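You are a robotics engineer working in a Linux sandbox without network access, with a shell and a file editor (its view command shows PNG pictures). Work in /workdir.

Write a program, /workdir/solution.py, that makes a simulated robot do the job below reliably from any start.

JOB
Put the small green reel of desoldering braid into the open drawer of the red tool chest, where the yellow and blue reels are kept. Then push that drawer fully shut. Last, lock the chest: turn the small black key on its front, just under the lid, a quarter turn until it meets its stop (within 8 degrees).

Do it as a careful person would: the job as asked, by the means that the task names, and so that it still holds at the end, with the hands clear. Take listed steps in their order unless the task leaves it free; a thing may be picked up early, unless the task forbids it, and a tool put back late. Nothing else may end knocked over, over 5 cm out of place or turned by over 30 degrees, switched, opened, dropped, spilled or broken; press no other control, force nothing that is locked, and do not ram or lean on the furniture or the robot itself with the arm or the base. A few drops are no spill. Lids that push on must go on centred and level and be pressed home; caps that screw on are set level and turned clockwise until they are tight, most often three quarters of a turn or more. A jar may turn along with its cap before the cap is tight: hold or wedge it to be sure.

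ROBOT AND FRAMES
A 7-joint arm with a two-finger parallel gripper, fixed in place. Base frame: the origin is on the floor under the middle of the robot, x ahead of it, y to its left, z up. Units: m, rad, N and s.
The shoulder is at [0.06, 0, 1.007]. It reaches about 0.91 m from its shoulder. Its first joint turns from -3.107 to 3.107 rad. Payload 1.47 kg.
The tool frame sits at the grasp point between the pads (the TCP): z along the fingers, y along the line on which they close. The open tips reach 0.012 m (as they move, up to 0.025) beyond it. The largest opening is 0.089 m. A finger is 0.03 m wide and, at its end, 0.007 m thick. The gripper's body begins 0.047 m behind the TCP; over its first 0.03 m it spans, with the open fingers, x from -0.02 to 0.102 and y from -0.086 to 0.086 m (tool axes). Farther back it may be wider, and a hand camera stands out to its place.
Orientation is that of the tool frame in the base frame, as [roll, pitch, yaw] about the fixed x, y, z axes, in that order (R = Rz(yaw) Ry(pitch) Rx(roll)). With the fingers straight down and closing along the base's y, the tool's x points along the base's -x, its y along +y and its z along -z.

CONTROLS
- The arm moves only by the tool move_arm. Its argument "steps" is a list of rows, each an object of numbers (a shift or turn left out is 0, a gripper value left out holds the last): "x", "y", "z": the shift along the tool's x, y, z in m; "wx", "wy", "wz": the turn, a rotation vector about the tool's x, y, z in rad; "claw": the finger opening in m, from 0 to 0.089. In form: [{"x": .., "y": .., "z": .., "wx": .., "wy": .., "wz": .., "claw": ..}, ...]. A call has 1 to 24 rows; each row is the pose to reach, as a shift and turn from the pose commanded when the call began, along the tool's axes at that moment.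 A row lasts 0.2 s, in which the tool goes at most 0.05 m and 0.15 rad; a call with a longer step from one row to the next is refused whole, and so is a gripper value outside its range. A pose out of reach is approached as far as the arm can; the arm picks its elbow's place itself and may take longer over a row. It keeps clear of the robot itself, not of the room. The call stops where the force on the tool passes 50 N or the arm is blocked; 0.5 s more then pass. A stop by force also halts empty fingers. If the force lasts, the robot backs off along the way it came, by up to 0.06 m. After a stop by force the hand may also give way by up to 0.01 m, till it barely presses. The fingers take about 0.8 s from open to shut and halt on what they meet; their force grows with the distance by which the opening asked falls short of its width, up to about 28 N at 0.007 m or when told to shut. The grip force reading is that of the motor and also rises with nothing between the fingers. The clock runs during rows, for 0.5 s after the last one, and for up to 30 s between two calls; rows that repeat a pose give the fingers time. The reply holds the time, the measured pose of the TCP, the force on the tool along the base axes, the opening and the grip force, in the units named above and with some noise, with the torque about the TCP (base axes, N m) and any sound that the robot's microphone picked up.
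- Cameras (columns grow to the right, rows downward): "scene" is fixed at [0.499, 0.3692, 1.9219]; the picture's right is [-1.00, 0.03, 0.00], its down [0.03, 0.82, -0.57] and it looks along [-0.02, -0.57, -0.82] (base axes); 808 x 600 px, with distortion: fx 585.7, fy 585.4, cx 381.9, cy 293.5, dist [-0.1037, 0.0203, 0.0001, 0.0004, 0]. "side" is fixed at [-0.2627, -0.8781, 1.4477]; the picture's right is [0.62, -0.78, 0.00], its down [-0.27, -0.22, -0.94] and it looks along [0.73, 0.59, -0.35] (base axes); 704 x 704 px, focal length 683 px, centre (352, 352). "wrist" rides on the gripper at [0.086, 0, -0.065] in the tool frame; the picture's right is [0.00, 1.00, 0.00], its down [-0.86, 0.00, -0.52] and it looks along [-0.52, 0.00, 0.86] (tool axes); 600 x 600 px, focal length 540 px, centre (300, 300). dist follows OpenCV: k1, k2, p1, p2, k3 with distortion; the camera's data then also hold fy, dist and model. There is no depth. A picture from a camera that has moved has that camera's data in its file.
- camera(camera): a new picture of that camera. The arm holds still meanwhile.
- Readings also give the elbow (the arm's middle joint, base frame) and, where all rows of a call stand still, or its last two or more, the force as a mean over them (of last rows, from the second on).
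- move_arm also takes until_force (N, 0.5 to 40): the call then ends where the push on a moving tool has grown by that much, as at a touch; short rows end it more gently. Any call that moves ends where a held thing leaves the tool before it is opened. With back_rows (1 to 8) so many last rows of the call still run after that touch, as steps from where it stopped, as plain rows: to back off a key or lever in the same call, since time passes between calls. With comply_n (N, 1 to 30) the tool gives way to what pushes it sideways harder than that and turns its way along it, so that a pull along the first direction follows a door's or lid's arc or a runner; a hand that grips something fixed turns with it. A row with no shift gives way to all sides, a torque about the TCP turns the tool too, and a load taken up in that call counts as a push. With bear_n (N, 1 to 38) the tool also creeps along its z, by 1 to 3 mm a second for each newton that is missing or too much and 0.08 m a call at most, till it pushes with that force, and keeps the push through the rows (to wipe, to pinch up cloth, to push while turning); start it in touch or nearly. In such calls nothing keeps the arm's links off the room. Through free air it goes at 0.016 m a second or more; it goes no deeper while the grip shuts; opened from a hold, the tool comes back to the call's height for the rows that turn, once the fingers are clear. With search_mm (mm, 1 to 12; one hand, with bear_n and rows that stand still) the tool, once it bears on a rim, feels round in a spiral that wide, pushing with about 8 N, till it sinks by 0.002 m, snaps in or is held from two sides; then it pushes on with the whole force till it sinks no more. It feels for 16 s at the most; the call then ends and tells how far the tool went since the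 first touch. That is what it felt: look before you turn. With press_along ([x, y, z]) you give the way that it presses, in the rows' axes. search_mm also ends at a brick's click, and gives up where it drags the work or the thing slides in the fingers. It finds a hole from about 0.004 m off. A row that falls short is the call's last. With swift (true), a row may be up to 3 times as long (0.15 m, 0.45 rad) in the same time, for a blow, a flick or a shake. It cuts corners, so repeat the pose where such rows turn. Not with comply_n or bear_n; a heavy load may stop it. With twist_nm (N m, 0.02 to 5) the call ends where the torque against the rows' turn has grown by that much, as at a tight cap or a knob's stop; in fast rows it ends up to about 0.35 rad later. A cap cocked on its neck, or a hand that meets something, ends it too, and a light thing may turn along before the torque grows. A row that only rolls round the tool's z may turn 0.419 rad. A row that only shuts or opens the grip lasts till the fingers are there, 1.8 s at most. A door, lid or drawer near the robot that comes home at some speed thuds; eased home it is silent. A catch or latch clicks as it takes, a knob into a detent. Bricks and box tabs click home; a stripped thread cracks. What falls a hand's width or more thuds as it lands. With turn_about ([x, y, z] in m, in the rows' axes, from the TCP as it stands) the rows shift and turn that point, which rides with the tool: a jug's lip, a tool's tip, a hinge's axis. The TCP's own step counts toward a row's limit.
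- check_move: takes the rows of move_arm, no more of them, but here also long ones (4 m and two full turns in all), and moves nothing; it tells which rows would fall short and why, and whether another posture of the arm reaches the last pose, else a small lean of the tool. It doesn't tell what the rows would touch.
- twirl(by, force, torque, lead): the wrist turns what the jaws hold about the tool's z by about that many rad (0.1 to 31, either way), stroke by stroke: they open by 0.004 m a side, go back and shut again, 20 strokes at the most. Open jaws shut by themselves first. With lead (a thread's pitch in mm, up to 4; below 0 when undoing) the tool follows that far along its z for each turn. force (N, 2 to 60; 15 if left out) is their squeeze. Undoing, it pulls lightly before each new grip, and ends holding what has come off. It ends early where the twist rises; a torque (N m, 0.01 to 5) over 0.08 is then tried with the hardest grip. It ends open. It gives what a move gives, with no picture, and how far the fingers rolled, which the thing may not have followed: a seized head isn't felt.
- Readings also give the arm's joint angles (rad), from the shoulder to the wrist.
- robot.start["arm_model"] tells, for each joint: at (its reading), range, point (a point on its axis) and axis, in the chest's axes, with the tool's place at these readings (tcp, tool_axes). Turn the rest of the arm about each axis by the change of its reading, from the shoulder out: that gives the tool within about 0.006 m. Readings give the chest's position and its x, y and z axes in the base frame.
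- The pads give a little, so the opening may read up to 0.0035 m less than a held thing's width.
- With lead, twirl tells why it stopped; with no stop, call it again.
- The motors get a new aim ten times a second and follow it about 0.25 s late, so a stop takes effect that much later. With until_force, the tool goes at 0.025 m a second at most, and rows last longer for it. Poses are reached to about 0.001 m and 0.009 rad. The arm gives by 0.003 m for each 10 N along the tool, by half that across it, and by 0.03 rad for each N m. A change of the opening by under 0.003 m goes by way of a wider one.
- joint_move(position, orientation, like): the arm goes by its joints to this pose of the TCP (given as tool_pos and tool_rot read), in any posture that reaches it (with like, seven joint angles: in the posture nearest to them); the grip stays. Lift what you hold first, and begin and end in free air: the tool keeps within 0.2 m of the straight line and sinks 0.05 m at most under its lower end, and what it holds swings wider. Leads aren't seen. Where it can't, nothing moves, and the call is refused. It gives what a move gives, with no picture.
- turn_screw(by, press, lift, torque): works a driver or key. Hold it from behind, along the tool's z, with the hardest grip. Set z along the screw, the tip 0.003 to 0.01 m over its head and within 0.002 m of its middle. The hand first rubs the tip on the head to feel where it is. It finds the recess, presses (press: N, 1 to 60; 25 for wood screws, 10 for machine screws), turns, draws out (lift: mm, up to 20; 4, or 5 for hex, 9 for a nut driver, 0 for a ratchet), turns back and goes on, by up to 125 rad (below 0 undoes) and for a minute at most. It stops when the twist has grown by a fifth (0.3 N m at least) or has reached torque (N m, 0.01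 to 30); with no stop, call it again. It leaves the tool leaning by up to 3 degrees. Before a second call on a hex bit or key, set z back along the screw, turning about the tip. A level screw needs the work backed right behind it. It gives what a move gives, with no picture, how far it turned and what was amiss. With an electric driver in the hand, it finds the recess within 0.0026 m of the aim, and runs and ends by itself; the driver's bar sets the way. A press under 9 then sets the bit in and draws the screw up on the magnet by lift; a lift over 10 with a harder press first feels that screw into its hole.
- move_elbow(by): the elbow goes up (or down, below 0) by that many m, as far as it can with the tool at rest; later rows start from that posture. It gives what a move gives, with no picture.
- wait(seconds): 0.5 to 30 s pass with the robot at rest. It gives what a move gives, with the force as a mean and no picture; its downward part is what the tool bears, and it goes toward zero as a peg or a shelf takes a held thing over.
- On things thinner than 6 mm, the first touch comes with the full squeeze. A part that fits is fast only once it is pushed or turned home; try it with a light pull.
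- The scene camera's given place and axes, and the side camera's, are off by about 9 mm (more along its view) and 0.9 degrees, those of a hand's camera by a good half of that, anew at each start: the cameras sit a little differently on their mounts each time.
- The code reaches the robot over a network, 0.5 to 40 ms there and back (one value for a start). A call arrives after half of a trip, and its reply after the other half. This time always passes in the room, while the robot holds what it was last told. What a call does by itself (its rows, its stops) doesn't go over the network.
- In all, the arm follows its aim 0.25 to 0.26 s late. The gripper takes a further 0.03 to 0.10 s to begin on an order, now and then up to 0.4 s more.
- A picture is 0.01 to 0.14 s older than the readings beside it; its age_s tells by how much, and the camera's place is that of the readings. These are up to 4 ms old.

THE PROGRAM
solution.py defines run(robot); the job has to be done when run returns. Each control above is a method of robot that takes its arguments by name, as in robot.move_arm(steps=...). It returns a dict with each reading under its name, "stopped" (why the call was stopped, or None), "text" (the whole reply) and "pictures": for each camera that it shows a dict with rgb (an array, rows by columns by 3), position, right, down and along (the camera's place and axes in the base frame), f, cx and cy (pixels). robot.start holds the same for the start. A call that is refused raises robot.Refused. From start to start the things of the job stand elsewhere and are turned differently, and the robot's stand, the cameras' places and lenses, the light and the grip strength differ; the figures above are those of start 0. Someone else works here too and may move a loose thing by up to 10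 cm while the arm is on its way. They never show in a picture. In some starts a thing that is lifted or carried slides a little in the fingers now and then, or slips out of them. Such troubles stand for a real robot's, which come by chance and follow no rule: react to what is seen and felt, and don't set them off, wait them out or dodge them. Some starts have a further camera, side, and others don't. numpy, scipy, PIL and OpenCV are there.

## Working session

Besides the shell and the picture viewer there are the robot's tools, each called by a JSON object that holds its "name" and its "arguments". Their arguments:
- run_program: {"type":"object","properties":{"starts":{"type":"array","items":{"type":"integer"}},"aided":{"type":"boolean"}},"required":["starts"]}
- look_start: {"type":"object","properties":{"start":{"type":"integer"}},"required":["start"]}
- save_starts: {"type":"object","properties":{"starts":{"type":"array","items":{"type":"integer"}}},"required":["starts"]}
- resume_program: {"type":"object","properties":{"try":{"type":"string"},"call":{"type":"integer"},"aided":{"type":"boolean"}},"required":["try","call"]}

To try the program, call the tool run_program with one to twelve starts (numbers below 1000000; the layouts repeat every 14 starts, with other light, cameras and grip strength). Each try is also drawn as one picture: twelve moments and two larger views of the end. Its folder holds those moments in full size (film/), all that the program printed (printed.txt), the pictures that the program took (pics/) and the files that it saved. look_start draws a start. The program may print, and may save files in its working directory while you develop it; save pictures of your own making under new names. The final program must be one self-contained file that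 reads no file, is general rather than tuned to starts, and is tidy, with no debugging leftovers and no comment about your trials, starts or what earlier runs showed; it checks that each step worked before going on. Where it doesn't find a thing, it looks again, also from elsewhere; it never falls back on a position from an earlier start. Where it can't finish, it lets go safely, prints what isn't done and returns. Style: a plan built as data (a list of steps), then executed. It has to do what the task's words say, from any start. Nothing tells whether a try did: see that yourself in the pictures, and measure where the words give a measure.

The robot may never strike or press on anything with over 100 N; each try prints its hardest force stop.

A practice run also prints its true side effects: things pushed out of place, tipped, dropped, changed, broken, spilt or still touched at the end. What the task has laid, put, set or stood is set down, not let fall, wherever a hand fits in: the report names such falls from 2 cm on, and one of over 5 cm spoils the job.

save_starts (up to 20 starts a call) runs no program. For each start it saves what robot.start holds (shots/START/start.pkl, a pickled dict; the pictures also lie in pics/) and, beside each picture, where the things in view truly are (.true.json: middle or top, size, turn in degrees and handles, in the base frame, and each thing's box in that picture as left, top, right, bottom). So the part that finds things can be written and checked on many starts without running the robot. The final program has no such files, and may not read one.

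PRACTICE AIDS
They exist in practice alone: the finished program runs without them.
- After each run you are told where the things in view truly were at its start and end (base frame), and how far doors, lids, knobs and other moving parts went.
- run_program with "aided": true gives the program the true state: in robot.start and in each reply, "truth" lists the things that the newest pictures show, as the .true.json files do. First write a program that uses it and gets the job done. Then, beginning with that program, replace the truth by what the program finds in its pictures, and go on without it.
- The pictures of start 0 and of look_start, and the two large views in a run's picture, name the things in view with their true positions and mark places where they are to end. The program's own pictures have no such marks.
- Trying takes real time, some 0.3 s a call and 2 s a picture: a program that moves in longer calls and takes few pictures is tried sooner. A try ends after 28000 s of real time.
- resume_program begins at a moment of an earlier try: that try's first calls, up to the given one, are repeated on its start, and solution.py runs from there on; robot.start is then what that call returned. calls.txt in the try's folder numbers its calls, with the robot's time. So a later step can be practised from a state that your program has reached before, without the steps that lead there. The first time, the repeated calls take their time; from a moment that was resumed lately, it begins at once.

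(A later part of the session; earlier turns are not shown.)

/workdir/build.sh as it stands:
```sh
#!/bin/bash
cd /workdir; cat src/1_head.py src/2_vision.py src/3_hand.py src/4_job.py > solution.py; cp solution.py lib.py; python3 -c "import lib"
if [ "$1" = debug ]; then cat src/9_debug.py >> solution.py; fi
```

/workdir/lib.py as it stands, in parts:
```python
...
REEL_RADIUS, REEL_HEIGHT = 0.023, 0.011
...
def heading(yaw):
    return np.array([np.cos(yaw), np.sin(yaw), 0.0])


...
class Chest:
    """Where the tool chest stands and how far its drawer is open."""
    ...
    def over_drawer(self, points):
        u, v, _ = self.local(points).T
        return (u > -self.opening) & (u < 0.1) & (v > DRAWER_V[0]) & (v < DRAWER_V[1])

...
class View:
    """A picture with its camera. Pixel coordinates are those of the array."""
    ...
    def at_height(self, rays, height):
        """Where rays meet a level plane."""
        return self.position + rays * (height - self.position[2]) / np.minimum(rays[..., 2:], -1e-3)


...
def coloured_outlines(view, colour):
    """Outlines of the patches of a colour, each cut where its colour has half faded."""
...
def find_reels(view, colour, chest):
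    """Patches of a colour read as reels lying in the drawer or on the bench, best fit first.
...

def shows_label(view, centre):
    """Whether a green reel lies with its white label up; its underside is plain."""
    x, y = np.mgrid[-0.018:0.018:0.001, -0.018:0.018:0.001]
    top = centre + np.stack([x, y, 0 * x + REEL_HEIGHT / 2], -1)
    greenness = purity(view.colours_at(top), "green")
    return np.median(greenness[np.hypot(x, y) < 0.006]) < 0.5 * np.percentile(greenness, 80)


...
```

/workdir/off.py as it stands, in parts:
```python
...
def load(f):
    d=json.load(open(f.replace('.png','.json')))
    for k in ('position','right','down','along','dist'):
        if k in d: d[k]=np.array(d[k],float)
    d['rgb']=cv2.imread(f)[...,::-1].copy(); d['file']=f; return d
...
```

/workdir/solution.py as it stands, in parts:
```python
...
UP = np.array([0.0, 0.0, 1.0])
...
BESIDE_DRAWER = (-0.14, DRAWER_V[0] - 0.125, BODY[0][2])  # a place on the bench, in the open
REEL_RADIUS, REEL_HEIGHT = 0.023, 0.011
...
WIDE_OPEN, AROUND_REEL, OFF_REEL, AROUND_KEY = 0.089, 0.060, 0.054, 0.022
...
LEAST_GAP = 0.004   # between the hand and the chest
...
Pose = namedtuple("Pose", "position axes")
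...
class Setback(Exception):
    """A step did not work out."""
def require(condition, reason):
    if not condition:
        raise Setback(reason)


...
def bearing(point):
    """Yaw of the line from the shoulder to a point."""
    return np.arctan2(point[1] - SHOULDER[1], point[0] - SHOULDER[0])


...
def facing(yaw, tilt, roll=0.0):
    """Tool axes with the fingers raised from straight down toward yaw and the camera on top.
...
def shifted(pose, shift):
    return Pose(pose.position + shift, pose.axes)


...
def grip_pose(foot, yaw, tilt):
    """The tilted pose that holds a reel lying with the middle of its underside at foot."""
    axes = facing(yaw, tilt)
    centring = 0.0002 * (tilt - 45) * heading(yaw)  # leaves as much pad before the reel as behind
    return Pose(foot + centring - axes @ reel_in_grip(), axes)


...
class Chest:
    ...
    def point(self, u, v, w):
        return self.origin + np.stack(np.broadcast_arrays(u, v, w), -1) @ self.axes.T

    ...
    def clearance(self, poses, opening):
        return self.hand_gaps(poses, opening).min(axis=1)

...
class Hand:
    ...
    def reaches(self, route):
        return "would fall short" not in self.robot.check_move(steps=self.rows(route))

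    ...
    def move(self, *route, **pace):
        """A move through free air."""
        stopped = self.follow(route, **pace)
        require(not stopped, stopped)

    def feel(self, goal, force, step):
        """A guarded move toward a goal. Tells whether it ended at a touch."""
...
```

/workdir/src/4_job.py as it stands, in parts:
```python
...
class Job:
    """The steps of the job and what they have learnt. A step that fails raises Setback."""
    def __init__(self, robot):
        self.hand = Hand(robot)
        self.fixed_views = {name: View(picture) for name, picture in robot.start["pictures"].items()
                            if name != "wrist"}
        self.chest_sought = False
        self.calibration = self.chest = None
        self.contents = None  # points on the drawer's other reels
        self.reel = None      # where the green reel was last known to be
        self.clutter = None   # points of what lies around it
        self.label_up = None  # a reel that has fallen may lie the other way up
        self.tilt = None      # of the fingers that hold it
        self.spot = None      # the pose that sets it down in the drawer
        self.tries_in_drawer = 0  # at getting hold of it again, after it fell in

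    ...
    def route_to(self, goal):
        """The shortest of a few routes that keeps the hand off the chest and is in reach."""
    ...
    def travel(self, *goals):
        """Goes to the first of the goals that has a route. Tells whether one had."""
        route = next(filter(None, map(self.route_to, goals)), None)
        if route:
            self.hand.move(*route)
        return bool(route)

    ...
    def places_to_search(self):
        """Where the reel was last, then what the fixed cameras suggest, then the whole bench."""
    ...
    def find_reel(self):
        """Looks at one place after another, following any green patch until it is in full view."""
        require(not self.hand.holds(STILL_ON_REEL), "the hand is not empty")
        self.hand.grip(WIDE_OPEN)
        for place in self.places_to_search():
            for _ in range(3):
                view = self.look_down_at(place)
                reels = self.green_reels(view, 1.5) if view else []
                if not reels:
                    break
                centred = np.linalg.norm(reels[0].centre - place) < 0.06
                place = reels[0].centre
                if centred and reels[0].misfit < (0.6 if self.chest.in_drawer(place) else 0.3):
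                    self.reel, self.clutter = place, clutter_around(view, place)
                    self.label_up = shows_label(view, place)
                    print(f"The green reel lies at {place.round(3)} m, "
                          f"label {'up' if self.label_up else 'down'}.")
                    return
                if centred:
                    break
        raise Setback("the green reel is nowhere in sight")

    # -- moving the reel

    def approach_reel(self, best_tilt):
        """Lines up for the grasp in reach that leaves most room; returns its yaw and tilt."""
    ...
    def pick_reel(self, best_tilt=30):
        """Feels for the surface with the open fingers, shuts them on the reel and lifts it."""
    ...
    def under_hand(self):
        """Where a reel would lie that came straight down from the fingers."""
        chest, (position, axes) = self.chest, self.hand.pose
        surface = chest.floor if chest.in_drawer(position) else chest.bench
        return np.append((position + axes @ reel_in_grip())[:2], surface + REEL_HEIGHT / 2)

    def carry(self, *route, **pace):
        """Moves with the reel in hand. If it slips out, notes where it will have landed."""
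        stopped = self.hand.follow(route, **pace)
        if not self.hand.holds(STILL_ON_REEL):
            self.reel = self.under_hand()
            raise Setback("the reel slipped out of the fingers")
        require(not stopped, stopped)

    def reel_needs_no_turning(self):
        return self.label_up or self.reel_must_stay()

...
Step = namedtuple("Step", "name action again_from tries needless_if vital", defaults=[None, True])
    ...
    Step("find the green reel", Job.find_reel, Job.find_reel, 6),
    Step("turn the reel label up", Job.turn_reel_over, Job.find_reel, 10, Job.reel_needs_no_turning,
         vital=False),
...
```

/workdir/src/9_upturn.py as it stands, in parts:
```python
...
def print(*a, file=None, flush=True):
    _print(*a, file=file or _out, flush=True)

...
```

View /workdir/runs/050_start8/film.png

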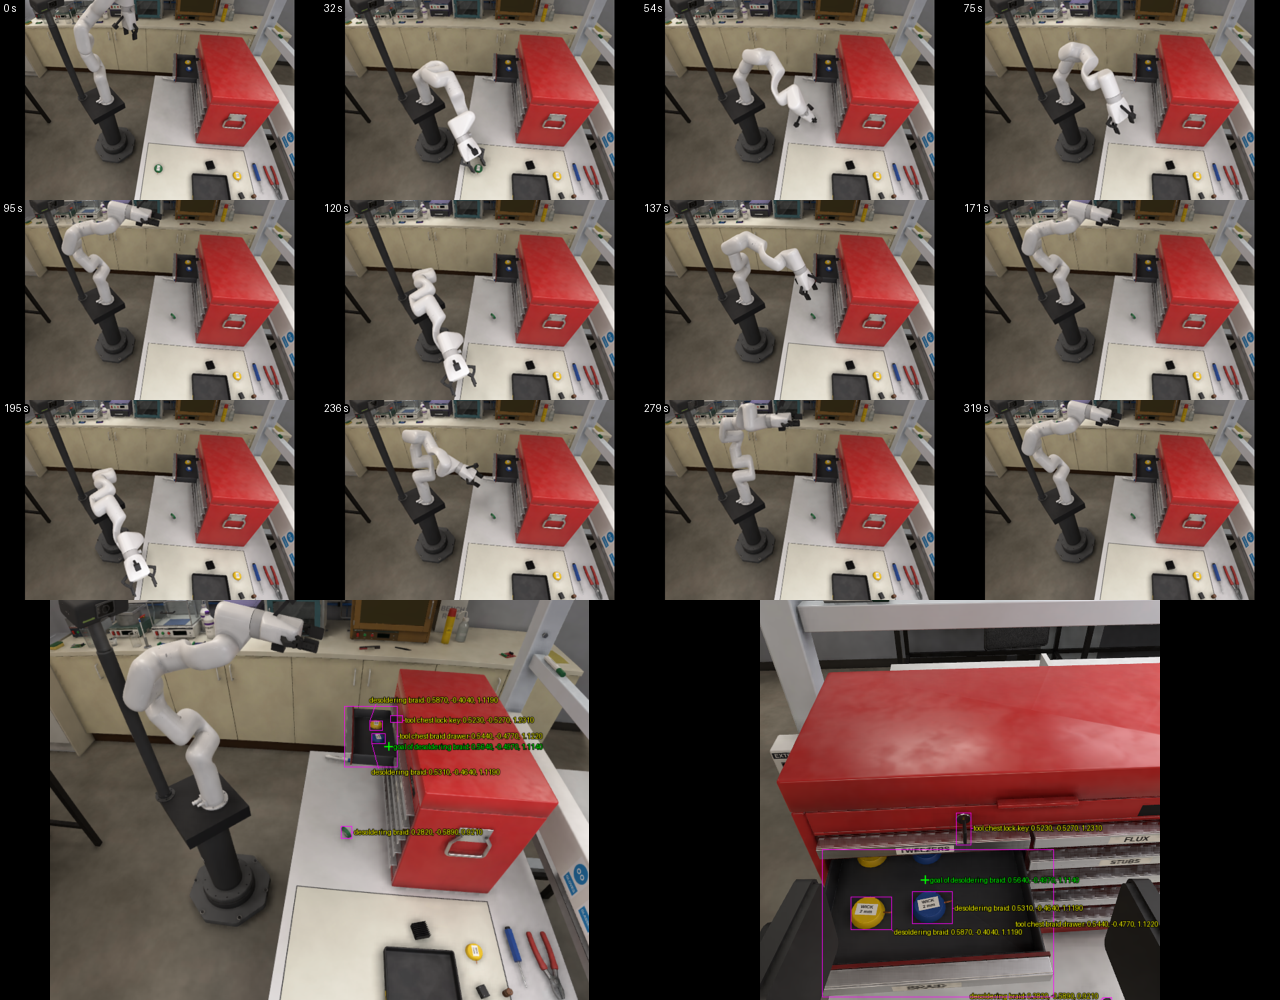

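```bash
cd /workdir && sed -n 22,62p runs/050_start8/log.txt | cut -c1-260; ls runs/050_start8/pics | grep png | head -24 | tr '\n' ' '
```

```text
22 check_move {'steps': 3} reaches<approach_reel<pick_reel<turn_reel_over 
23 check_move {'steps': 2} reaches<route_to<travel<approach_reel 
24 move_arm {'steps': 7} go<follow<move<travel {'clock': 26.6, 'tool_pos': [-0.0072, -0.7513, 0.9571], 'wrist_force': [0.8, 0.2, -0.3], 'grip_width': 0.0602, 'grasp_force': 0.0, 'joint angles': [-1.269, 0.688, -0.375, 1.463, 2.039, 0.04, -1.784]}
25 camera {'camera': 'wrist'} picture<look<sight_reel_again<pick_reel 
26 move_arm {'steps': 5} go<follow<move<pick_reel {'clock': 28.2, 'tool_pos': [-0.01, -0.7807, 0.9403], 'wrist_force': [-0.1, 0.5, -0.7], 'grip_width': 0.0602, 'grasp_force': 0.0, 'joint angles': [-1.323, 0.808, -0.325, 1.332, 1.857, 0.021, -1.606]}
27 camera {'camera': 'wrist'} picture<look<sight_reel_again<pick_reel 
28 move_arm {'steps': 20, 'until_force': 2.5} go<feel<pick_reel<turn_reel_over {'clock': 32.5, 'tool_pos': [-0.009, -0.7824, 0.9237], 'wrist_force': [-0.1, -0.1, 1.5], 'grip_width': 0.0602, 'grasp_force': 0.0, 'stopped': "stopped in row 19: the force on the to
29 move_arm {'steps': 3} go<follow<move<pick_reel {'clock': 33.6, 'tool_pos': [-0.01, -0.7818, 0.9245], 'wrist_force': [0.3, 0.6, 0.4], 'grip_width': 0.0602, 'grasp_force': 0.1, 'joint angles': [-1.304, 0.843, -0.367, 1.312, 1.995, 0.051, -1.707]}
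30 move_arm {'steps': 1} grip<pick_reel<turn_reel_over<_turning {'clock': 35.2, 'tool_pos': [-0.0103, -0.7818, 0.9249], 'wrist_force': [0.5, -0.1, 0.5], 'grip_width': 0.0449, 'grasp_force': 27.1, 'joint angles': [-1.304, 0.843, -0.368, 1.312, 1.997, 0.051, -1.
31 move_arm {'steps': 4} go<follow<carry<pick_reel {'clock': 36.6, 'tool_pos': [-0.0056, -0.7519, 0.9567], 'wrist_force': [-0.9, 0.4, -0.2], 'grip_width': 0.0449, 'grasp_force': 27.8, 'joint angles': [-1.255, 0.693, -0.387, 1.464, 2.016, 0.04, -1.756]}
32 check_move {'steps': 2} reaches<route_to<turn_reel_over<_turning 
33 check_move {'steps': 3} reaches<turn_reel_over<_turning<attempt 
34 move_arm {'steps': 24} go<follow<carry<turn_reel_over {'clock': 41.9, 'tool_pos': [0.2814, -0.5949, 0.9575], 'wrist_force': [-0.5, 0.6, -0.6], 'grip_width': 0.0449, 'grasp_force': 27.6, 'joint angles': [-0.833, 0.728, -0.726, 1.185, 0.618, 1.45, 0.771]}
35 move_arm {'steps': 9} go<follow<carry<turn_reel_over {'clock': 44.2, 'tool_pos': [0.2717, -0.5878, 0.9508], 'wrist_force': [0.3, -0.2, -0.2], 'grip_width': 0.0449, 'grasp_force': 27.5, 'joint angles': [-0.84, 0.583, -0.747, 1.517, 0.955, 1.295, 1.309]}
36 move_arm {'steps': 24, 'until_force': 2.5} go<feel<turn_reel_over<_turning {'clock': 48.2, 'tool_pos': [0.2721, -0.587, 0.9328], 'wrist_force': [0.3, 0.5, 0.5], 'grip_width': 0.0449, 'grasp_force': 27.7, 'stopped': "stopped in row 17: the force on the tool 
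37 move_arm {'steps': 19, 'bear_n': 14, 'press_along': [0.500347430269914, 0.0013789582684719946, 0.8658236237804945]} go<follow<turn_reel_over<_turning {'clock': 52.5, 'tool_pos': [0.262, -0.5887, 0.928], 'wrist_force': [6.6, -1.3, 14.1], 'grip_width': 0.0434
38 move_arm {'steps': 1} grip<turn_reel_over<_turning<attempt {'clock': 54.1, 'tool_pos': [0.2618, -0.5887, 0.9281], 'wrist_force': [-0.5, 0.5, -0.1], 'grip_width': 0.06, 'grasp_force': 0.0, 'joint angles': [-0.848, 0.609, -0.756, 1.55, 1.002, 1.281, 1.241]}
39 move_arm {'steps': 5} go<follow<let_go<regroup {'clock': 55.6, 'tool_pos': [0.2368, -0.5878, 0.9642], 'wrist_force': [0.0, 0.2, 0.5], 'grip_width': 0.06, 'grasp_force': 0.0, 'joint angles': [-0.878, 0.569, -0.785, 1.506, 0.944, 1.363, 1.272]}
40 move_arm {'steps': 1} grip<find_reel<turn_reel_over<_turning {'clock': 56.7, 'tool_pos': [0.2369, -0.5878, 0.9642], 'wrist_force': [-0.5, -0.8, -0.1], 'grip_width': 0.0888, 'grasp_force': 0.1, 'joint angles': [-0.878, 0.569, -0.785, 1.506, 0.944, 1.363, 1.2
41 check_move {'steps': 2} reaches<route_to<travel<look_down_at 
42 move_arm {'steps': 19} go<follow<move<travel {'clock': 61.1, 'tool_pos': [0.2843, -0.5527, 1.106], 'wrist_force': [0.7, 0.4, -0.2], 'grip_width': 0.0888, 'grasp_force': 0.1, 'joint angles': [-0.44, 0.014, -0.749, 1.838, 0.007, 0.763, 0.0]}
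43 camera {'camera': 'wrist'} picture<look<look_down_at<find_reel 
44 camera {'camera': 'scene'} picture<places_to_search<find_reel<turn_reel_over 
45 check_move {'steps': 3} reaches<route_to<travel<look_down_at 
46 move_arm {'steps': 6} go<follow<move<travel {'clock': 62.9, 'tool_pos': [0.2839, -0.4941, 1.0883], 'wrist_force': [0.7, -0.5, 0.1], 'grip_width': 0.0888, 'grasp_force': 0.1, 'joint angles': [-0.55, -0.304, -0.585, 2.304, -0.428, 0.33, 0.311]}
47 camera {'camera': 'wrist'} picture<look<look_down_at<find_reel 
48 camera {'camera': 'side'} picture<places_to_search<find_reel<turn_reel_over 
49 check_move {'steps': 3} reaches<route_to<travel<look_down_at 
50 move_arm {'steps': 8} go<follow<move<travel {'clock': 65.2, 'tool_pos': [0.2626, -0.608, 1.1073], 'wrist_force': [0.2, -0.2, 0.0], 'grip_width': 0.0888, 'grasp_force': 0.1, 'joint angles': [-0.368, 0.288, -1.016, 1.628, 0.363, 0.85, -0.222]}
51 camera {'camera': 'wrist'} picture<look<look_down_at<find_reel 
52 check_move {'steps': 3} reaches<route_to<travel<look_down_at 
53 move_arm {'steps': 13} go<follow<move<travel {'clock': 68.4, 'tool_pos': [0.4508, -0.4282, 1.2925], 'wrist_force': [0.7, -0.4, -0.5], 'grip_width': 0.0888, 'grasp_force': 0.1, 'joint angles': [-0.031, -0.03, -0.792, 1.405, 0.009, 1.098, -0.058]}
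54 camera {'camera': 'wrist'} picture<look<look_down_at<find_reel 
55 check_move {'steps': 3} reaches<route_to<travel<look_down_at 
56 move_arm {'steps': 13} go<follow<move<travel {'clock': 71.6, 'tool_pos': [0.2617, -0.5604, 1.1054], 'wrist_force': [0.7, -0.3, 0.4], 'grip_width': 0.0888, 'grasp_force': 0.0, 'joint angles': [-0.258, 0.019, -0.976, 1.834, 0.031, 0.773, -0.017]}
57 camera {'camera': 'wrist'} picture<look<look_down_at<find_reel 
58 check_move {'steps': 2} reaches<route_to<travel<look_down_at 
59 move_arm {'steps': 3} go<follow<move<travel {'clock': 72.8, 'tool_pos': [0.2274, -0.5635, 1.1068], 'wrist_force': [0.6, -0.3, -0.6], 'grip_width': 0.0888, 'grasp_force': 0.0, 'joint angles': [-0.279, -0.026, -0.993, 1.859, -0.028, 0.773, 0.016]}
60 camera {'camera': 'wrist'} picture<look<look_down_at<find_reel 
61 check_move {'steps': 2} reaches<route_to<travel<look_down_at 
62 move_arm {'steps': 7} go<follow<move<travel {'clock': 74.7, 'tool_pos': [0.097, -0.705, 1.1082], 'wrist_force': [-0.3, -0.8, -1.0], 'grip_width': 0.0888, 'grasp_force': 0.1, 'joint angles': [-0.888, 0.581, -0.939, 1.264, 0.602, 1.009, -0.295]}
000_scene.png 000_side.png 000_wrist.png 005_wrist.png 008_wrist.png 011_wrist.png 015_wrist.png 018_wrist.png 023_wrist.png 028_wrist.png 030_wrist.png 051_wrist.png 052_scene.png 055_wrist.png 056_side.png 059_wrist.png 063_wrist.png 066_wrist.png 069_wrist.png 073_wrist.png 081_wrist.png 094_wrist.png 113_wrist.png 116_wrist.png 
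```

```bash
cd /workdir && python3 - <<'EOF'
from PIL import Image
import glob
names=['051','055','059','066','069','094']
ims=[Image.open(f'runs/050_start8/pics/{n}_wrist.png').crop((150,150,450,450)).resize((400,400)) for n in names]
out=Image.new('RGB',(1200,800))
for i,im in enumerate(ims): out.paste(im,(400*(i%3),400*(i//3)))
out.save('/workdir/rim_views.png')
EOF
cat runs/050_start8/pics/051_wrist.json
```

```text
{"position": [0.2992, -0.5921, 1.205], "right": [-0.9288, -0.3705, 0.0014], "down": [-0.3704, 0.9287, 0.0115], "along": [-0.0056, 0.0101, -0.9999], "f": 539.5, "cx": 300.0, "cy": 300.0, "age_s": 0.055}
```

View /workdir/rim_views.png

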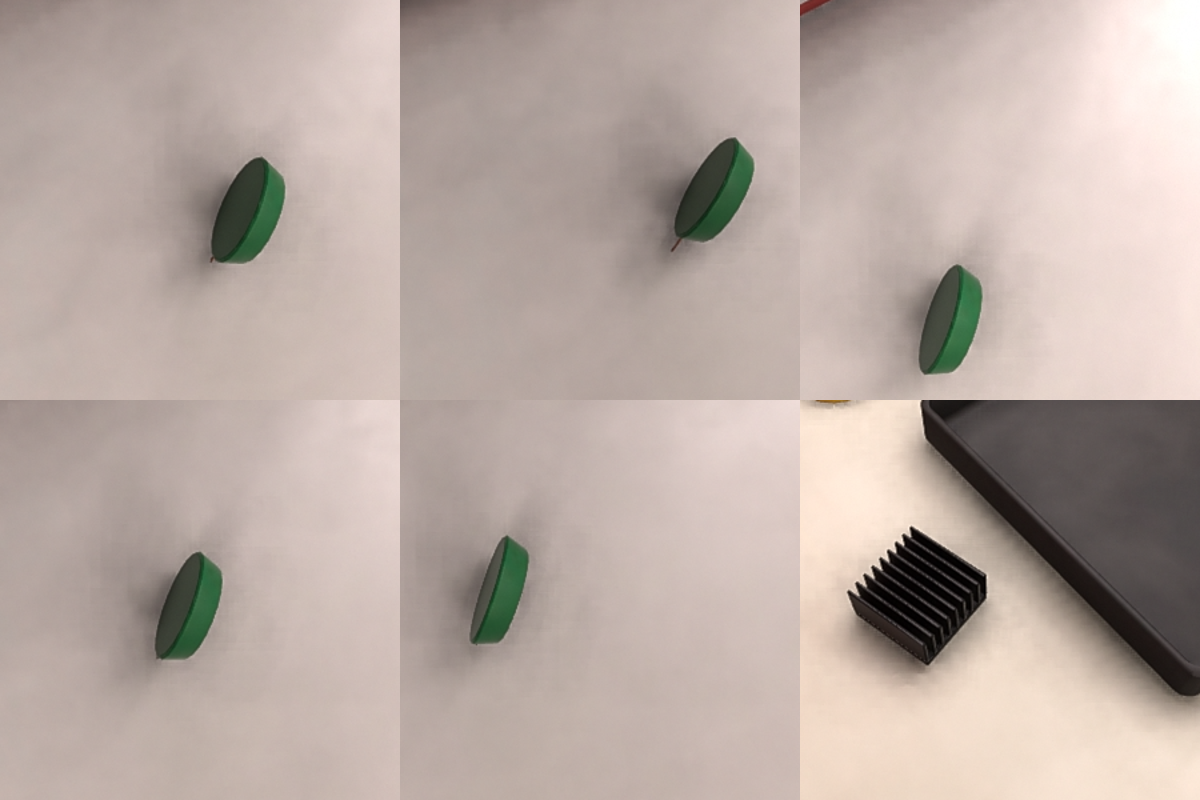

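```bash
cd /workdir && python3 - <<'EOF'
p='src/2_vision.py'
s=open(p).read()
a='''def shows_label(view, centre):'''
b='''def find_standing_reels(view, chest):
    """Green patches below the camera that are as long as a reel is wide, but narrow.

    Each is read as a reel that stands on its rim: (its middle, the level way across it).
    """
    for outline in coloured_outlines(view, "green"):
        rays = view.rays(outline)
        points = view.at_height(rays, chest.floor + REEL_RADIUS)
        if not chest.over_drawer(points).all():
            points = view.at_height(rays, chest.bench + REEL_RADIUS)
        middle, sides, angle = cv2.minAreaRect(np.float32(points[:, :2]))
        short, long = sorted(sides)
        if rays[:, 2].max() < -0.8 and abs(long - 2 * REEL_RADIUS) < 0.006 and short < 0.7 * long:
            across = heading(np.radians(angle + 90 * np.argmin(sides)))
            yield np.append(middle, points[0, 2]), across


def shows_label(view, centre):'''
assert s.count(a)==1
open(p,'w').write(s.replace(a,b))
EOF
./build.sh; cat > /tmp/t.py <<'EOF'
import sys, json, glob, numpy as np
sys.path.insert(0,'/workdir')
from lib import *
from PIL import Image
chest=Chest([0.535,-0.539,1.231],np.radians(-45),0.15)
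for f in sorted(glob.glob('/workdir/runs/050_start8/pics/*_wrist.png'))[5:24]:
    d=json.load(open(f[:-3]+'json')); d['rgb']=np.array(Image.open(f).convert('RGB'))
    v=View(d)
    print(f[-13:], [(r.centre.round(3).tolist(), round(r.misfit,2)) for r in find_reels(v,'green',chest)][:2], [(m.round(3).tolist(), a.round(2).tolist()) for m,a in find_standing_reels(v,chest)])
EOF
python3 /tmp/t.py
```

```text
018_wrist.png [] []
023_wrist.png [([-0.015, -0.792, 0.906], np.float64(0.04))] []
028_wrist.png [([-0.015, -0.79, 0.906], np.float64(0.06))] []
030_wrist.png [([-0.015, -0.791, 0.906], np.float64(0.07))] []
051_wrist.png [([0.273, -0.591, 0.906], np.float64(0.8))] [([0.273, -0.591, 0.923], [-1.0, 0.03, 0.0])]
055_wrist.png [([0.274, -0.597, 0.906], np.float64(0.83))] [([0.274, -0.591, 0.923], [-1.0, 0.07, 0.0])]
059_wrist.png [([0.274, -0.589, 0.906], np.float64(0.84))] [([0.274, -0.592, 0.923], [1.0, 0.03, 0.0])]
063_wrist.png [([0.275, -0.6, 0.906], np.float64(0.37))] [([0.283, -0.595, 0.923], [-0.71, 0.7, 0.0])]
066_wrist.png [([0.275, -0.591, 0.906], np.float64(0.84))] [([0.274, -0.591, 0.923], [-1.0, 0.01, 0.0])]
069_wrist.png [([0.278, -0.59, 0.906], np.float64(0.9))] [([0.275, -0.591, 0.923], [-1.0, 0.02, 0.0])]
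073_wrist.png [] []
081_wrist.png [] []
094_wrist.png [([0.126, -1.236, 0.906], np.float64(1.55))] []
113_wrist.png [([-0.366, -1.419, 0.906], np.float64(0.6)), ([-0.405, -1.666, 0.906], np.float64(1.85))] []
116_wrist.png [([0.283, -0.582, 0.906], np.float64(1.94))] []
120_wrist.png [] []
128_wrist.png [([0.273, -0.591, 0.906], np.float64(0.81))] [([0.274, -0.591, 0.923], [-1.0, 0.02, 0.0])]
132_wrist.png [([0.275, -0.596, 0.906], np.float64(0.84))] [([0.275, -0.591, 0.923], [-1.0, 0.09, 0.0])]
136_wrist.png [([0.274, -0.589, 0.906], np.float64(0.84))] [([0.274, -0.592, 0.923], [1.0, 0.03, 0.0])]
```

```bash
cd /workdir && python3 - <<'EOF'
p='src/4_job.py'
s=open(p).read()
def rep(a,b):
    global s
    assert s.count(a)==1,a
    s=s.replace(a,b)
rep('''        self.label_up = None  # a reel that has fallen may lie the other way up
''','''        self.label_up = None  # a reel that has fallen may lie the other way up
        self.across = None    # or stand on its rim; then this is the level way across it
''')
rep('''        self.hand.grip(WIDE_OPEN)
        for place in self.places_to_search():
''','''        self.hand.grip(WIDE_OPEN)
        self.across, standing = None, []
        for place in self.places_to_search():
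''')
rep('''                if centred:
                    break
        raise Setback("the green reel is nowhere in sight")
''','''                if centred:
                    standing += find_standing_reels(view, self.chest)
                    break
        require(standing and self.reel is not None, "the green reel is nowhere in sight")
        (self.reel, self.across), self.label_up = standing[0], False
        print(f"The green reel stands on its rim at {self.reel.round(3)} m.")
''')
rep('''    def reel_needs_no_turning(self):
''','''    def reel_lies_flat(self):
        return self.across is None

    def tip_reel_flat(self):
        """Brushes the shut finger tips across the upper part of a reel that stands on its rim."""
        hand, aim = self.hand, self.reel + 0.008 * UP
        hand.grip(0.0)
        outward = np.copysign(1, self.across @ heading(bearing(aim))) * self.across
        for way, tilt in itertools.product((outward, -outward), (30, 45, 60)):
            start, end = (grip_pose(aim + far * way, bearing(aim), tilt) for far in (-0.04, 0.015))
            above = shifted(start, 0.04 * UP)
            if (self.chest.clearance([start, end], 0.0).min() > LEAST_GAP
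                    and hand.reaches([above, start, end]) and self.travel(above)):
                break
        else:
            raise Setback("the reel stands where the hand cannot get at it")
        if not hand.feel(start, force=2.5, step=0.003):
            hand.feel(end, force=4, step=0.003)
        hand.move(shifted(hand.pose, 0.04 * UP))
        self.find_reel()
        require(self.reel_lies_flat(), "the reel still stands on its rim")

    def reel_needs_no_turning(self):
''')
rep('''    Step("turn the reel label up",''','''    Step("tip the reel off its rim", Job.tip_reel_flat, Job.find_reel, 6, Job.reel_lies_flat),
    Step("turn the reel label up",''')
open(p,'w').write(s)
EOF
cat > src/9_onrim.py <<'EOF'

_out = open("scatter.txt", "w")
_print = print
def print(*a, file=None, flush=True):
    _print(*a, file=file or _out, flush=True)

_aways = [135, 100, 170]
def _stand(self):
    hand, chest = self.hand, self.chest
    self.pick_reel(best_tilt=60)
    require(self.tilt > 50, "steep")
    grip = grip_pose(-REEL_HEIGHT / 2 * UP, 0.0, self.tilt)
    middle = grip.axes.T @ -grip.position
    away = chest.yaw - np.radians(_aways.pop(0))
    def holding(height, yaw, tilt):
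        axes = facing(yaw, tilt)
        return Pose(chest.point(*BESIDE_DRAWER) + height * UP - axes @ middle, axes)
    route = self.route_to(holding(0.04, chest.yaw, 25))
    swing = [holding(0.04, (chest.yaw + away) / 2, 0), holding(0.04, away, -42)]
    require(route and hand.reaches(route + swing), "HARNESS no room")
    self.carry(*route, *swing)
    self.reel = self.under_hand()
    hand.feel(holding(REEL_RADIUS - 0.008, away, -42), force=2.5, step=0.0012)
    hand.grip(AROUND_REEL)
    raise Setback("HARNESS stood it up")
PLAN = PLAN[:9]
PLAN.insert(5, Step("HARNESS stand", _stand, Job.find_reel, 12, lambda job: not _aways))
EOF
./build.sh && awk 'length>100' solution.py; ./build.sh debug && cat src/9_onrim.py >> solution.py
```

```text
(no output)
```

{"name": "run_program", "arguments": {"starts": [8,2,11]}}

```text
start 8: the program ran to its end; ended at 273 s after 179 calls; force stops 0; side effects: none; picture: runs/051_start8/film.png
truly, at the start (base frame, m): desoldering braid middle [-0.01, -0.791, 0.905], turned -139.0 degrees; inside of the tool chest braid drawer top [0.564, -0.497, 1.114], turned -135.0 degrees; tool chest braid drawer middle [0.544, -0.477, 1.122], slid to 0.15 (shut 0.0, open 0.212); tool chest lock key middle [0.523, -0.527, 1.231], turned to 0.0 degrees (shut 0.0, open 90.0); desoldering braid middle [0.531, -0.464, 1.119], turned -125.0 degrees
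truly, at the end (base frame, m): desoldering braid middle [0.456, -0.496, 1.119], turned 116.0 degrees; inside of the tool chest braid drawer top [0.564, -0.497, 1.114], turned -135.0 degrees; tool chest braid drawer middle [0.544, -0.477, 1.122], slid to 0.15 (shut 0.0, open 0.212); tool chest lock key middle [0.523, -0.527, 1.231], turned to 0.0 degrees (shut 0.0, open 90.0); desoldering braid middle [0.531, -0.464, 1.119], turned -125.0 degrees; desoldering braid middle [0.587, -0.404, 1.119], turned -141.0 degrees; desoldering braid middle [0.601, -0.529, 1.119], turned -129.0 degrees; tweezers middle [0.638, -0.564, 1.168], turned -136.0 degrees; desoldering braid middle [0.66, -0.47, 1.119], turned -136.0 degrees; tool chest tweezers drawer middle [0.65, -0.583, 1.171], slid to 0.0 (shut 0.0, open 0.212); tool chest lid middle [0.574, -0.705, 1.29], turned to -0.0 degrees (shut 0.0, open 95.0); tool chest drivers drawer middle [0.549, -0.68, 1.067], slid to 0.0 (shut 0.0, open 0.212); tool chest flux drawer middle [0.452, -0.782, 1.171], slid to 0.0 (shut 0.0, open 0.212); tool chest stubs drawer middle [0.452, -0.782, 1.122], slid to 0.0 (shut 0.0, open 0.212); tool chest boards drawer middle [0.549, -0.68, 1.006], slid to 0.0 (shut 0.0, open 0.212); flux pen middle [0.54, -0.286, 0.908], turned -55.0 degrees
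truly, parts that move: tool chest braid drawer slides from 0 (shut) to 212 (open) mm: 150 at the start, 150 to 150 on the way, 150 at the end; tool chest lock key turns from 0 (shut) to 90 (open) degrees: 0 at the start, 0 to 0 on the way, 0 at the end; tool chest tweezers drawer slides from 0 (shut) to 212 (open) mm: 0 at the start, 0 to 0 on the way, 0 at the end; tool chest lid turns from 0 (shut) to 95 (open) degrees: -0 at the start, -0 to -0 on the way, -0 at the end; tool chest drivers drawer slides from 0 (shut) to 212 (open) mm: 0 at the start, 0 to 0 on the way, 0 at the end; tool chest flux drawer slides from 0 (shut) to 212 (open) mm: 0 at the start, 0 to 0 on the way, 0 at the end; tool chest stubs drawer slides from 0 (shut) to 212 (open) mm: 0 at the start, 0 to 0 on the way, 0 at the end; tool chest boards drawer slides from 0 (shut) to 212 (open) mm: 0 at the start, 0 to 0 on the way, 0 at the end

start 2: the program ran to its end; ended at 278 s after 181 calls; force stops 0; side effects: none; picture: runs/051_start2/film.png
truly, at the start (base frame, m): desoldering braid middle [0.677, 0.025, 0.905], turned -27.0 degrees; inside of the tool chest braid drawer top [0.462, 0.458, 1.114], turned -45.0 degrees; tool chest braid drawer middle [0.441, 0.438, 1.122], slid to 0.15 (shut 0.0, open 0.212); tool chest lock key middle [0.492, 0.417, 1.231], turned to 0.0 degrees (shut 0.0, open 90.0); desoldering braid middle [0.429, 0.425, 1.119], turned -35.0 degrees
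truly, at the end (base frame, m): desoldering braid middle [0.46, 0.351, 1.119], turned 119.0 degrees; inside of the tool chest braid drawer top [0.462, 0.458, 1.114], turned -45.0 degrees; tool chest braid drawer middle [0.441, 0.438, 1.122], slid to 0.15 (shut 0.0, open 0.212); tool chest lock key middle [0.492, 0.417, 1.231], turned to 0.0 degrees (shut 0.0, open 90.0); desoldering braid middle [0.429, 0.425, 1.119], turned -35.0 degrees; desoldering braid middle [0.368, 0.481, 1.119], turned -51.0 degrees; desoldering braid middle [0.494, 0.495, 1.119], turned -39.0 degrees; desoldering braid middle [0.434, 0.554, 1.119], turned -46.0 degrees; tool chest tweezers drawer middle [0.547, 0.544, 1.171], slid to 0.0 (shut 0.0, open 0.212); tool chest lid middle [0.669, 0.468, 1.29], turned to -0.0 degrees (shut 0.0, open 95.0); flux pen middle [0.705, 0.301, 1.171], turned -40.0 degrees; tool chest drivers drawer middle [0.645, 0.443, 1.067], slid to 0.0 (shut 0.0, open 0.212); tool chest flux drawer middle [0.746, 0.346, 1.171], slid to 0.0 (shut 0.0, open 0.212); tool chest stubs drawer middle [0.746, 0.346, 1.122], slid to 0.0 (shut 0.0, open 0.212); tool chest boards drawer middle [0.645, 0.443, 1.006], slid to 0.0 (shut 0.0, open 0.212); flux pen middle [0.251, 0.434, 0.908], turned 35.0 degrees
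truly, parts that move: tool chest braid drawer slides from 0 (shut) to 212 (open) mm: 150 at the start, 150 to 150 on the way, 150 at the end; tool chest lock key turns from 0 (shut) to 90 (open) degrees: 0 at the start, 0 to 0 on the way, 0 at the end; tool chest tweezers drawer slides from 0 (shut) to 212 (open) mm: 0 at the start, 0 to 0 on the way, 0 at the end; tool chest lid turns from 0 (shut) to 95 (open) degrees: -0 at the start, -0 to -0 on the way, -0 at the end; tool chest drivers drawer slides from 0 (shut) to 212 (open) mm: 0 at the start, 0 to 0 on the way, 0 at the end; tool chest flux drawer slides from 0 (shut) to 212 (open) mm: 0 at the start, 0 to 0 on the way, 0 at the end; tool chest stubs drawer slides from 0 (shut) to 212 (open) mm: 0 at the start, 0 to 0 on the way, 0 at the end; tool chest boards drawer slides from 0 (shut) to 212 (open) mm: 0 at the start, 0 to 0 on the way, 0 at the end

start 11: the program ran to its end; ended at 224 s after 151 calls; force stops 0; side effects: none; picture: runs/051_start11/film.png
truly, at the start (base frame, m): desoldering braid middle [0.776, -0.157, 0.905], turned 22.0 degrees; inside of the tool chest braid drawer top [0.532, 0.458, 1.114], turned -45.0 degrees; tool chest braid drawer middle [0.512, 0.438, 1.122], slid to 0.15 (shut 0.0, open 0.212); tool chest lock key middle [0.563, 0.417, 1.231], turned to 0.0 degrees (shut 0.0, open 90.0); desoldering braid middle [0.439, 0.481, 1.119], turned -51.0 degrees; desoldering braid middle [0.5, 0.425, 1.119], turned -35.0 degrees
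truly, at the end (base frame, m): desoldering braid middle [0.532, 0.351, 1.119], turned 65.0 degrees; inside of the tool chest braid drawer top [0.532, 0.458, 1.114], turned -45.0 degrees; tool chest braid drawer middle [0.512, 0.438, 1.122], slid to 0.15 (shut 0.0, open 0.212); tool chest lock key middle [0.563, 0.417, 1.231], turned to 0.0 degrees (shut 0.0, open 90.0); desoldering braid middle [0.5, 0.425, 1.119], turned -35.0 degrees; desoldering braid middle [0.439, 0.481, 1.119], turned -51.0 degrees; desoldering braid middle [0.564, 0.495, 1.119], turned -39.0 degrees; desoldering braid middle [0.505, 0.554, 1.119], turned -46.0 degrees; tool chest tweezers drawer middle [0.618, 0.544, 1.171], slid to 0.0 (shut 0.0, open 0.212); tweezers middle [0.637, 0.558, 1.168], turned -41.0 degrees; tool chest lid middle [0.74, 0.468, 1.29], turned to -0.0 degrees (shut 0.0, open 95.0); tool chest drivers drawer middle [0.716, 0.443, 1.067], slid to 0.0 (shut 0.0, open 0.212); flux pen middle [0.815, 0.344, 1.171], turned -43.0 degrees; tool chest flux drawer middle [0.817, 0.346, 1.171], slid to 0.0 (shut 0.0, open 0.212); tool chest stubs drawer middle [0.817, 0.346, 1.122], slid to 0.0 (shut 0.0, open 0.212); tool chest boards drawer middle [0.715, 0.443, 1.006], slid to 0.0 (shut 0.0, open 0.212)
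truly, parts that move: tool chest braid drawer slides from 0 (shut) to 212 (open) mm: 150 at the start, 150 to 150 on the way, 150 at the end; tool chest lock key turns from 0 (shut) to 90 (open) degrees: 0 at the start, 0 to 0 on the way, 0 at the end; tool chest lid turns from 0 (shut) to 95 (open) degrees: -0 at the start, -0 to -0 on the way, -0 at the end; tool chest tweezers drawer slides from 0 (shut) to 212 (open) mm: 0 at the start, 0 to 0 on the way, 0 at the end; tool chest drivers drawer slides from 0 (shut) to 212 (open) mm: 0 at the start, 0 to 0 on the way, 0 at the end; tool chest flux drawer slides from 0 (shut) to 212 (open) mm: 0 at the start, 0 to 0 on the way, 0 at the end; tool chest boards drawer slides from 0 (shut) to 212 (open) mm: 0 at the start, 0 to 0 on the way, 0 at the end; tool chest stubs drawer slides from 0 (shut) to 212 (open) mm: 0 at the start, 0 to 0 on the way, 0 at the end
```

```bash
cd /workdir && for d in $(ls -d runs/051_*); do echo "== $d"; cut -c1-140 $d/scatter.txt; done
```

```text
== runs/051_start11
The chest's lock is at [0.574 0.43  1.231] m; its drawer is open by 0.150 m.
The green reel lies at [ 0.776 -0.157  0.905] m, label up.
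Could not HARNESS stand: HARNESS stood it up.
The green reel lies at [0.626 0.176 0.905] m, label down.
The green reel lies at [0.621 0.16  0.905] m, label up.
Could not HARNESS stand: HARNESS stood it up.
The green reel lies at [0.623 0.169 0.905] m, label down.
The green reel lies at [0.623 0.157 0.905] m, label up.
Could not HARNESS stand: the reel slipped out of the fingers.
The green reel lies at [0.6   0.175 0.905] m, label up.
The green reel lies in the drawer.
Done: the reel is in the drawer, the drawer is shut and the chest is locked.
== runs/051_start2
The chest's lock is at [0.504 0.43  1.231] m; its drawer is open by 0.152 m.
The green reel lies at [0.676 0.026 0.906] m, label up.
Could not HARNESS stand: HARNESS stood it up.
The green reel lies at [0.544 0.174 0.906] m, label down.
The green reel lies at [0.553 0.153 0.906] m, label up.
Could not HARNESS stand: HARNESS stood it up.
The green reel lies at [0.555 0.167 0.906] m, label down.
The green reel lies at [0.55  0.166 0.906] m, label up.
Could not HARNESS stand: HARNESS stood it up.
The green reel lies at [0.542 0.173 0.906] m, label down.
The green reel lies at [0.553 0.165 0.906] m, label up.
The green reel lies in the drawer.
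Done: the reel is in the drawer, the drawer is shut and the chest is locked.
== runs/051_start8
The chest's lock is at [ 0.535 -0.54   1.231] m; its drawer is open by 0.150 m.
The green reel lies at [-0.011 -0.792  0.906] m, label up.
Could not HARNESS stand: HARNESS stood it up.
The green reel lies at [ 0.264 -0.586  0.906] m, label down.
The green reel lies at [ 0.263 -0.59   0.906] m, label up.
Could not HARNESS stand: HARNESS stood it up.
The green reel lies at [ 0.295 -0.589  0.906] m, label down.
The green reel lies at [ 0.262 -0.59   0.906] m, label up.
Could not HARNESS stand: HARNESS stood it up.
The green reel lies at [ 0.275 -0.585  0.906] m, label down.
The green reel lies at [ 0.266 -0.591  0.906] m, label up.
The green reel lies in the drawer.
Done: the reel is in the drawer, the drawer is shut and the chest is locked.
```

```bash
cd /workdir && ls -d runs/05* && tail -30 solution.py && grep -n "tip_reel_flat\|find_standing_reels\|reel_lies_flat" src/*.py
```

```text
runs/050_start0
runs/050_start1
runs/050_start5
runs/050_start7
runs/050_start8
runs/050_start9
runs/051_start11
runs/051_start2
runs/051_start8

def run(robot):
    _plain_run(_Logged(robot))

_out = open("scatter.txt", "w")
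_print = print
def print(*a, file=None, flush=True):
    _print(*a, file=file or _out, flush=True)

_aways = [135, 100, 170]
def _stand(self):
    hand, chest = self.hand, self.chest
    self.pick_reel(best_tilt=60)
    require(self.tilt > 50, "steep")
    grip = grip_pose(-REEL_HEIGHT / 2 * UP, 0.0, self.tilt)
    middle = grip.axes.T @ -grip.position
    away = chest.yaw - np.radians(_aways.pop(0))
    def holding(height, yaw, tilt):
        axes = facing(yaw, tilt)
        return Pose(chest.point(*BESIDE_DRAWER) + height * UP - axes @ middle, axes)
    route = self.route_to(holding(0.04, chest.yaw, 25))
    swing = [holding(0.04, (chest.yaw + away) / 2, 0), holding(0.04, away, -42)]
    require(route and hand.reaches(route + swing), "HARNESS no room")
    self.carry(*route, *swing)
    self.reel = self.under_hand()
    hand.feel(holding(REEL_RADIUS - 0.008, away, -42), force=2.5, step=0.0012)
    hand.grip(AROUND_REEL)
    raise Setback("HARNESS stood it up")
PLAN = PLAN[:9]
PLAN.insert(5, Step("HARNESS stand", _stand, Job.find_reel, 12, lambda job: not _aways))
src/2_vision.py:232:def find_standing_reels(view, chest):
src/4_job.py:192:                    standing += find_standing_reels(view, self.chest)
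src/4_job.py:286:    def reel_lies_flat(self):
src/4_job.py:289:    def tip_reel_flat(self):
src/4_job.py:306:        require(self.reel_lies_flat(), "the reel still stands on its rim")
src/4_job.py:530:    Step("tip the reel off its rim", Job.tip_reel_flat, Job.find_reel, 6, Job.reel_lies_flat),
```

```bash
cd /workdir && python3 - <<'EOF'
p='src/9_onrim.py'
s=open(p).read()
s=s.replace('_aways = [135, 100, 170]','_aways = [(135, -30), (100, -34), (170, -26), (135, -22)]')
s=s.replace('away = chest.yaw - np.radians(_aways.pop(0))','turn, lean = _aways.pop(0)\n    away = chest.yaw - np.radians(turn)')
s=s.replace('-42','lean').replace('raise Setback("HARNESS stood it up")','raise Setback(f"HARNESS stood it up {turn} {lean}")')
s=s.replace('force=2.5, step=0.0012)\n    hand.grip','force=1.5, step=0.0005)\n    hand.grip')
open(p,'w').write(s)
EOF
./build.sh debug && cat src/9_onrim.py >> solution.py && tail -24 solution.py
```

```text
    _print(*a, file=file or _out, flush=True)

_aways = [(135, -30), (100, -34), (170, -26), (135, -22)]
def _stand(self):
    hand, chest = self.hand, self.chest
    self.pick_reel(best_tilt=60)
    require(self.tilt > 50, "steep")
    grip = grip_pose(-REEL_HEIGHT / 2 * UP, 0.0, self.tilt)
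    middle = grip.axes.T @ -grip.position
    turn, lean = _aways.pop(0)
    away = chest.yaw - np.radians(turn)
    def holding(height, yaw, tilt):
        axes = facing(yaw, tilt)
        return Pose(chest.point(*BESIDE_DRAWER) + height * UP - axes @ middle, axes)
    route = self.route_to(holding(0.04, chest.yaw, 25))
    swing = [holding(0.04, (chest.yaw + away) / 2, 0), holding(0.04, away, lean)]
    require(route and hand.reaches(route + swing), "HARNESS no room")
    self.carry(*route, *swing)
    self.reel = self.under_hand()
    hand.feel(holding(REEL_RADIUS - 0.008, away, lean), force=1.5, step=0.0005)
    hand.grip(AROUND_REEL)
    raise Setback(f"HARNESS stood it up {turn} {lean}")
PLAN = PLAN[:9]
PLAN.insert(5, Step("HARNESS stand", _stand, Job.find_reel, 12, lambda job: not _aways))
```

{"name": "run_program", "arguments": {"starts": [8,2]}}

```text
start 8: the program ran to its end; ended at 357 s after 226 calls; force stops 0; side effects: none; picture: runs/052_start8/film.png
truly, at the start (base frame, m): desoldering braid middle [-0.01, -0.791, 0.905], turned -139.0 degrees; inside of the tool chest braid drawer top [0.564, -0.497, 1.114], turned -135.0 degrees; tool chest braid drawer middle [0.544, -0.477, 1.122], slid to 0.15 (shut 0.0, open 0.212); tool chest lock key middle [0.523, -0.527, 1.231], turned to 0.0 degrees (shut 0.0, open 90.0); desoldering braid middle [0.531, -0.464, 1.119], turned -125.0 degrees
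truly, at the end (base frame, m): desoldering braid middle [0.455, -0.497, 1.119], turned 92.0 degrees; inside of the tool chest braid drawer top [0.564, -0.497, 1.114], turned -135.0 degrees; tool chest braid drawer middle [0.544, -0.477, 1.122], slid to 0.15 (shut 0.0, open 0.212); tool chest lock key middle [0.523, -0.527, 1.231], turned to 0.0 degrees (shut 0.0, open 90.0); desoldering braid middle [0.531, -0.464, 1.119], turned -125.0 degrees; desoldering braid middle [0.587, -0.404, 1.119], turned -141.0 degrees; desoldering braid middle [0.601, -0.529, 1.119], turned -129.0 degrees; tweezers middle [0.638, -0.564, 1.168], turned -136.0 degrees; desoldering braid middle [0.66, -0.47, 1.119], turned -136.0 degrees; tool chest tweezers drawer middle [0.65, -0.583, 1.171], slid to 0.0 (shut 0.0, open 0.212); tool chest lid middle [0.574, -0.705, 1.29], turned to -0.0 degrees (shut 0.0, open 95.0); tool chest drivers drawer middle [0.549, -0.68, 1.067], slid to 0.0 (shut 0.0, open 0.212); tool chest flux drawer middle [0.452, -0.782, 1.171], slid to 0.0 (shut 0.0, open 0.212); tool chest stubs drawer middle [0.452, -0.782, 1.122], slid to 0.0 (shut 0.0, open 0.212); tool chest boards drawer middle [0.549, -0.68, 1.006], slid to 0.0 (shut 0.0, open 0.212); flux pen middle [0.54, -0.286, 0.908], turned -55.0 degrees
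truly, parts that move: tool chest braid drawer slides from 0 (shut) to 212 (open) mm: 150 at the start, 150 to 150 on the way, 150 at the end; tool chest lock key turns from 0 (shut) to 90 (open) degrees: 0 at the start, 0 to 0 on the way, 0 at the end; tool chest tweezers drawer slides from 0 (shut) to 212 (open) mm: 0 at the start, 0 to 0 on the way, 0 at the end; tool chest lid turns from 0 (shut) to 95 (open) degrees: -0 at the start, -0 to -0 on the way, -0 at the end; tool chest drivers drawer slides from 0 (shut) to 212 (open) mm: 0 at the start, 0 to 0 on the way, 0 at the end; tool chest flux drawer slides from 0 (shut) to 212 (open) mm: 0 at the start, 0 to 0 on the way, 0 at the end; tool chest stubs drawer slides from 0 (shut) to 212 (open) mm: 0 at the start, 0 to 0 on the way, 0 at the end; tool chest boards drawer slides from 0 (shut) to 212 (open) mm: 0 at the start, 0 to 0 on the way, 0 at the end

start 2: the program ran to its end; ended at 356 s after 226 calls; force stops 0; side effects: none; picture: runs/052_start2/film.png
truly, at the start (base frame, m): desoldering braid middle [0.677, 0.025, 0.905], turned -27.0 degrees; inside of the tool chest braid drawer top [0.462, 0.458, 1.114], turned -45.0 degrees; tool chest braid drawer middle [0.441, 0.438, 1.122], slid to 0.15 (shut 0.0, open 0.212); tool chest lock key middle [0.492, 0.417, 1.231], turned to 0.0 degrees (shut 0.0, open 90.0); desoldering braid middle [0.429, 0.425, 1.119], turned -35.0 degrees
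truly, at the end (base frame, m): desoldering braid middle [0.46, 0.351, 1.119], turned 85.0 degrees; inside of the tool chest braid drawer top [0.462, 0.458, 1.114], turned -45.0 degrees; tool chest braid drawer middle [0.441, 0.438, 1.122], slid to 0.15 (shut 0.0, open 0.212); tool chest lock key middle [0.492, 0.417, 1.231], turned to 0.0 degrees (shut 0.0, open 90.0); desoldering braid middle [0.429, 0.425, 1.119], turned -35.0 degrees; desoldering braid middle [0.368, 0.481, 1.119], turned -51.0 degrees; desoldering braid middle [0.494, 0.495, 1.119], turned -39.0 degrees; desoldering braid middle [0.434, 0.554, 1.119], turned -46.0 degrees; tool chest tweezers drawer middle [0.547, 0.544, 1.171], slid to 0.0 (shut 0.0, open 0.212); tool chest lid middle [0.669, 0.468, 1.29], turned to -0.0 degrees (shut 0.0, open 95.0); flux pen middle [0.705, 0.301, 1.171], turned -40.0 degrees; tool chest drivers drawer middle [0.645, 0.443, 1.067], slid to 0.0 (shut 0.0, open 0.212); tool chest flux drawer middle [0.746, 0.346, 1.171], slid to 0.0 (shut 0.0, open 0.212); tool chest stubs drawer middle [0.746, 0.346, 1.122], slid to 0.0 (shut 0.0, open 0.212); tool chest boards drawer middle [0.645, 0.443, 1.006], slid to 0.0 (shut 0.0, open 0.212); flux pen middle [0.251, 0.434, 0.908], turned 35.0 degrees
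truly, parts that move: tool chest braid drawer slides from 0 (shut) to 212 (open) mm: 150 at the start, 150 to 150 on the way, 150 at the end; tool chest lock key turns from 0 (shut) to 90 (open) degrees: 0 at the start, 0 to 0 on the way, 0 at the end; tool chest tweezers drawer slides from 0 (shut) to 212 (open) mm: 0 at the start, 0 to 0 on the way, 0 at the end; tool chest lid turns from 0 (shut) to 95 (open) degrees: -0 at the start, -0 to -0 on the way, -0 at the end; tool chest drivers drawer slides from 0 (shut) to 212 (open) mm: 0 at the start, 0 to 0 on the way, 0 at the end; tool chest flux drawer slides from 0 (shut) to 212 (open) mm: 0 at the start, 0 to 0 on the way, 0 at the end; tool chest stubs drawer slides from 0 (shut) to 212 (open) mm: 0 at the start, 0 to 0 on the way, 0 at the end; tool chest boards drawer slides from 0 (shut) to 212 (open) mm: 0 at the start, 0 to 0 on the way, 0 at the end
```

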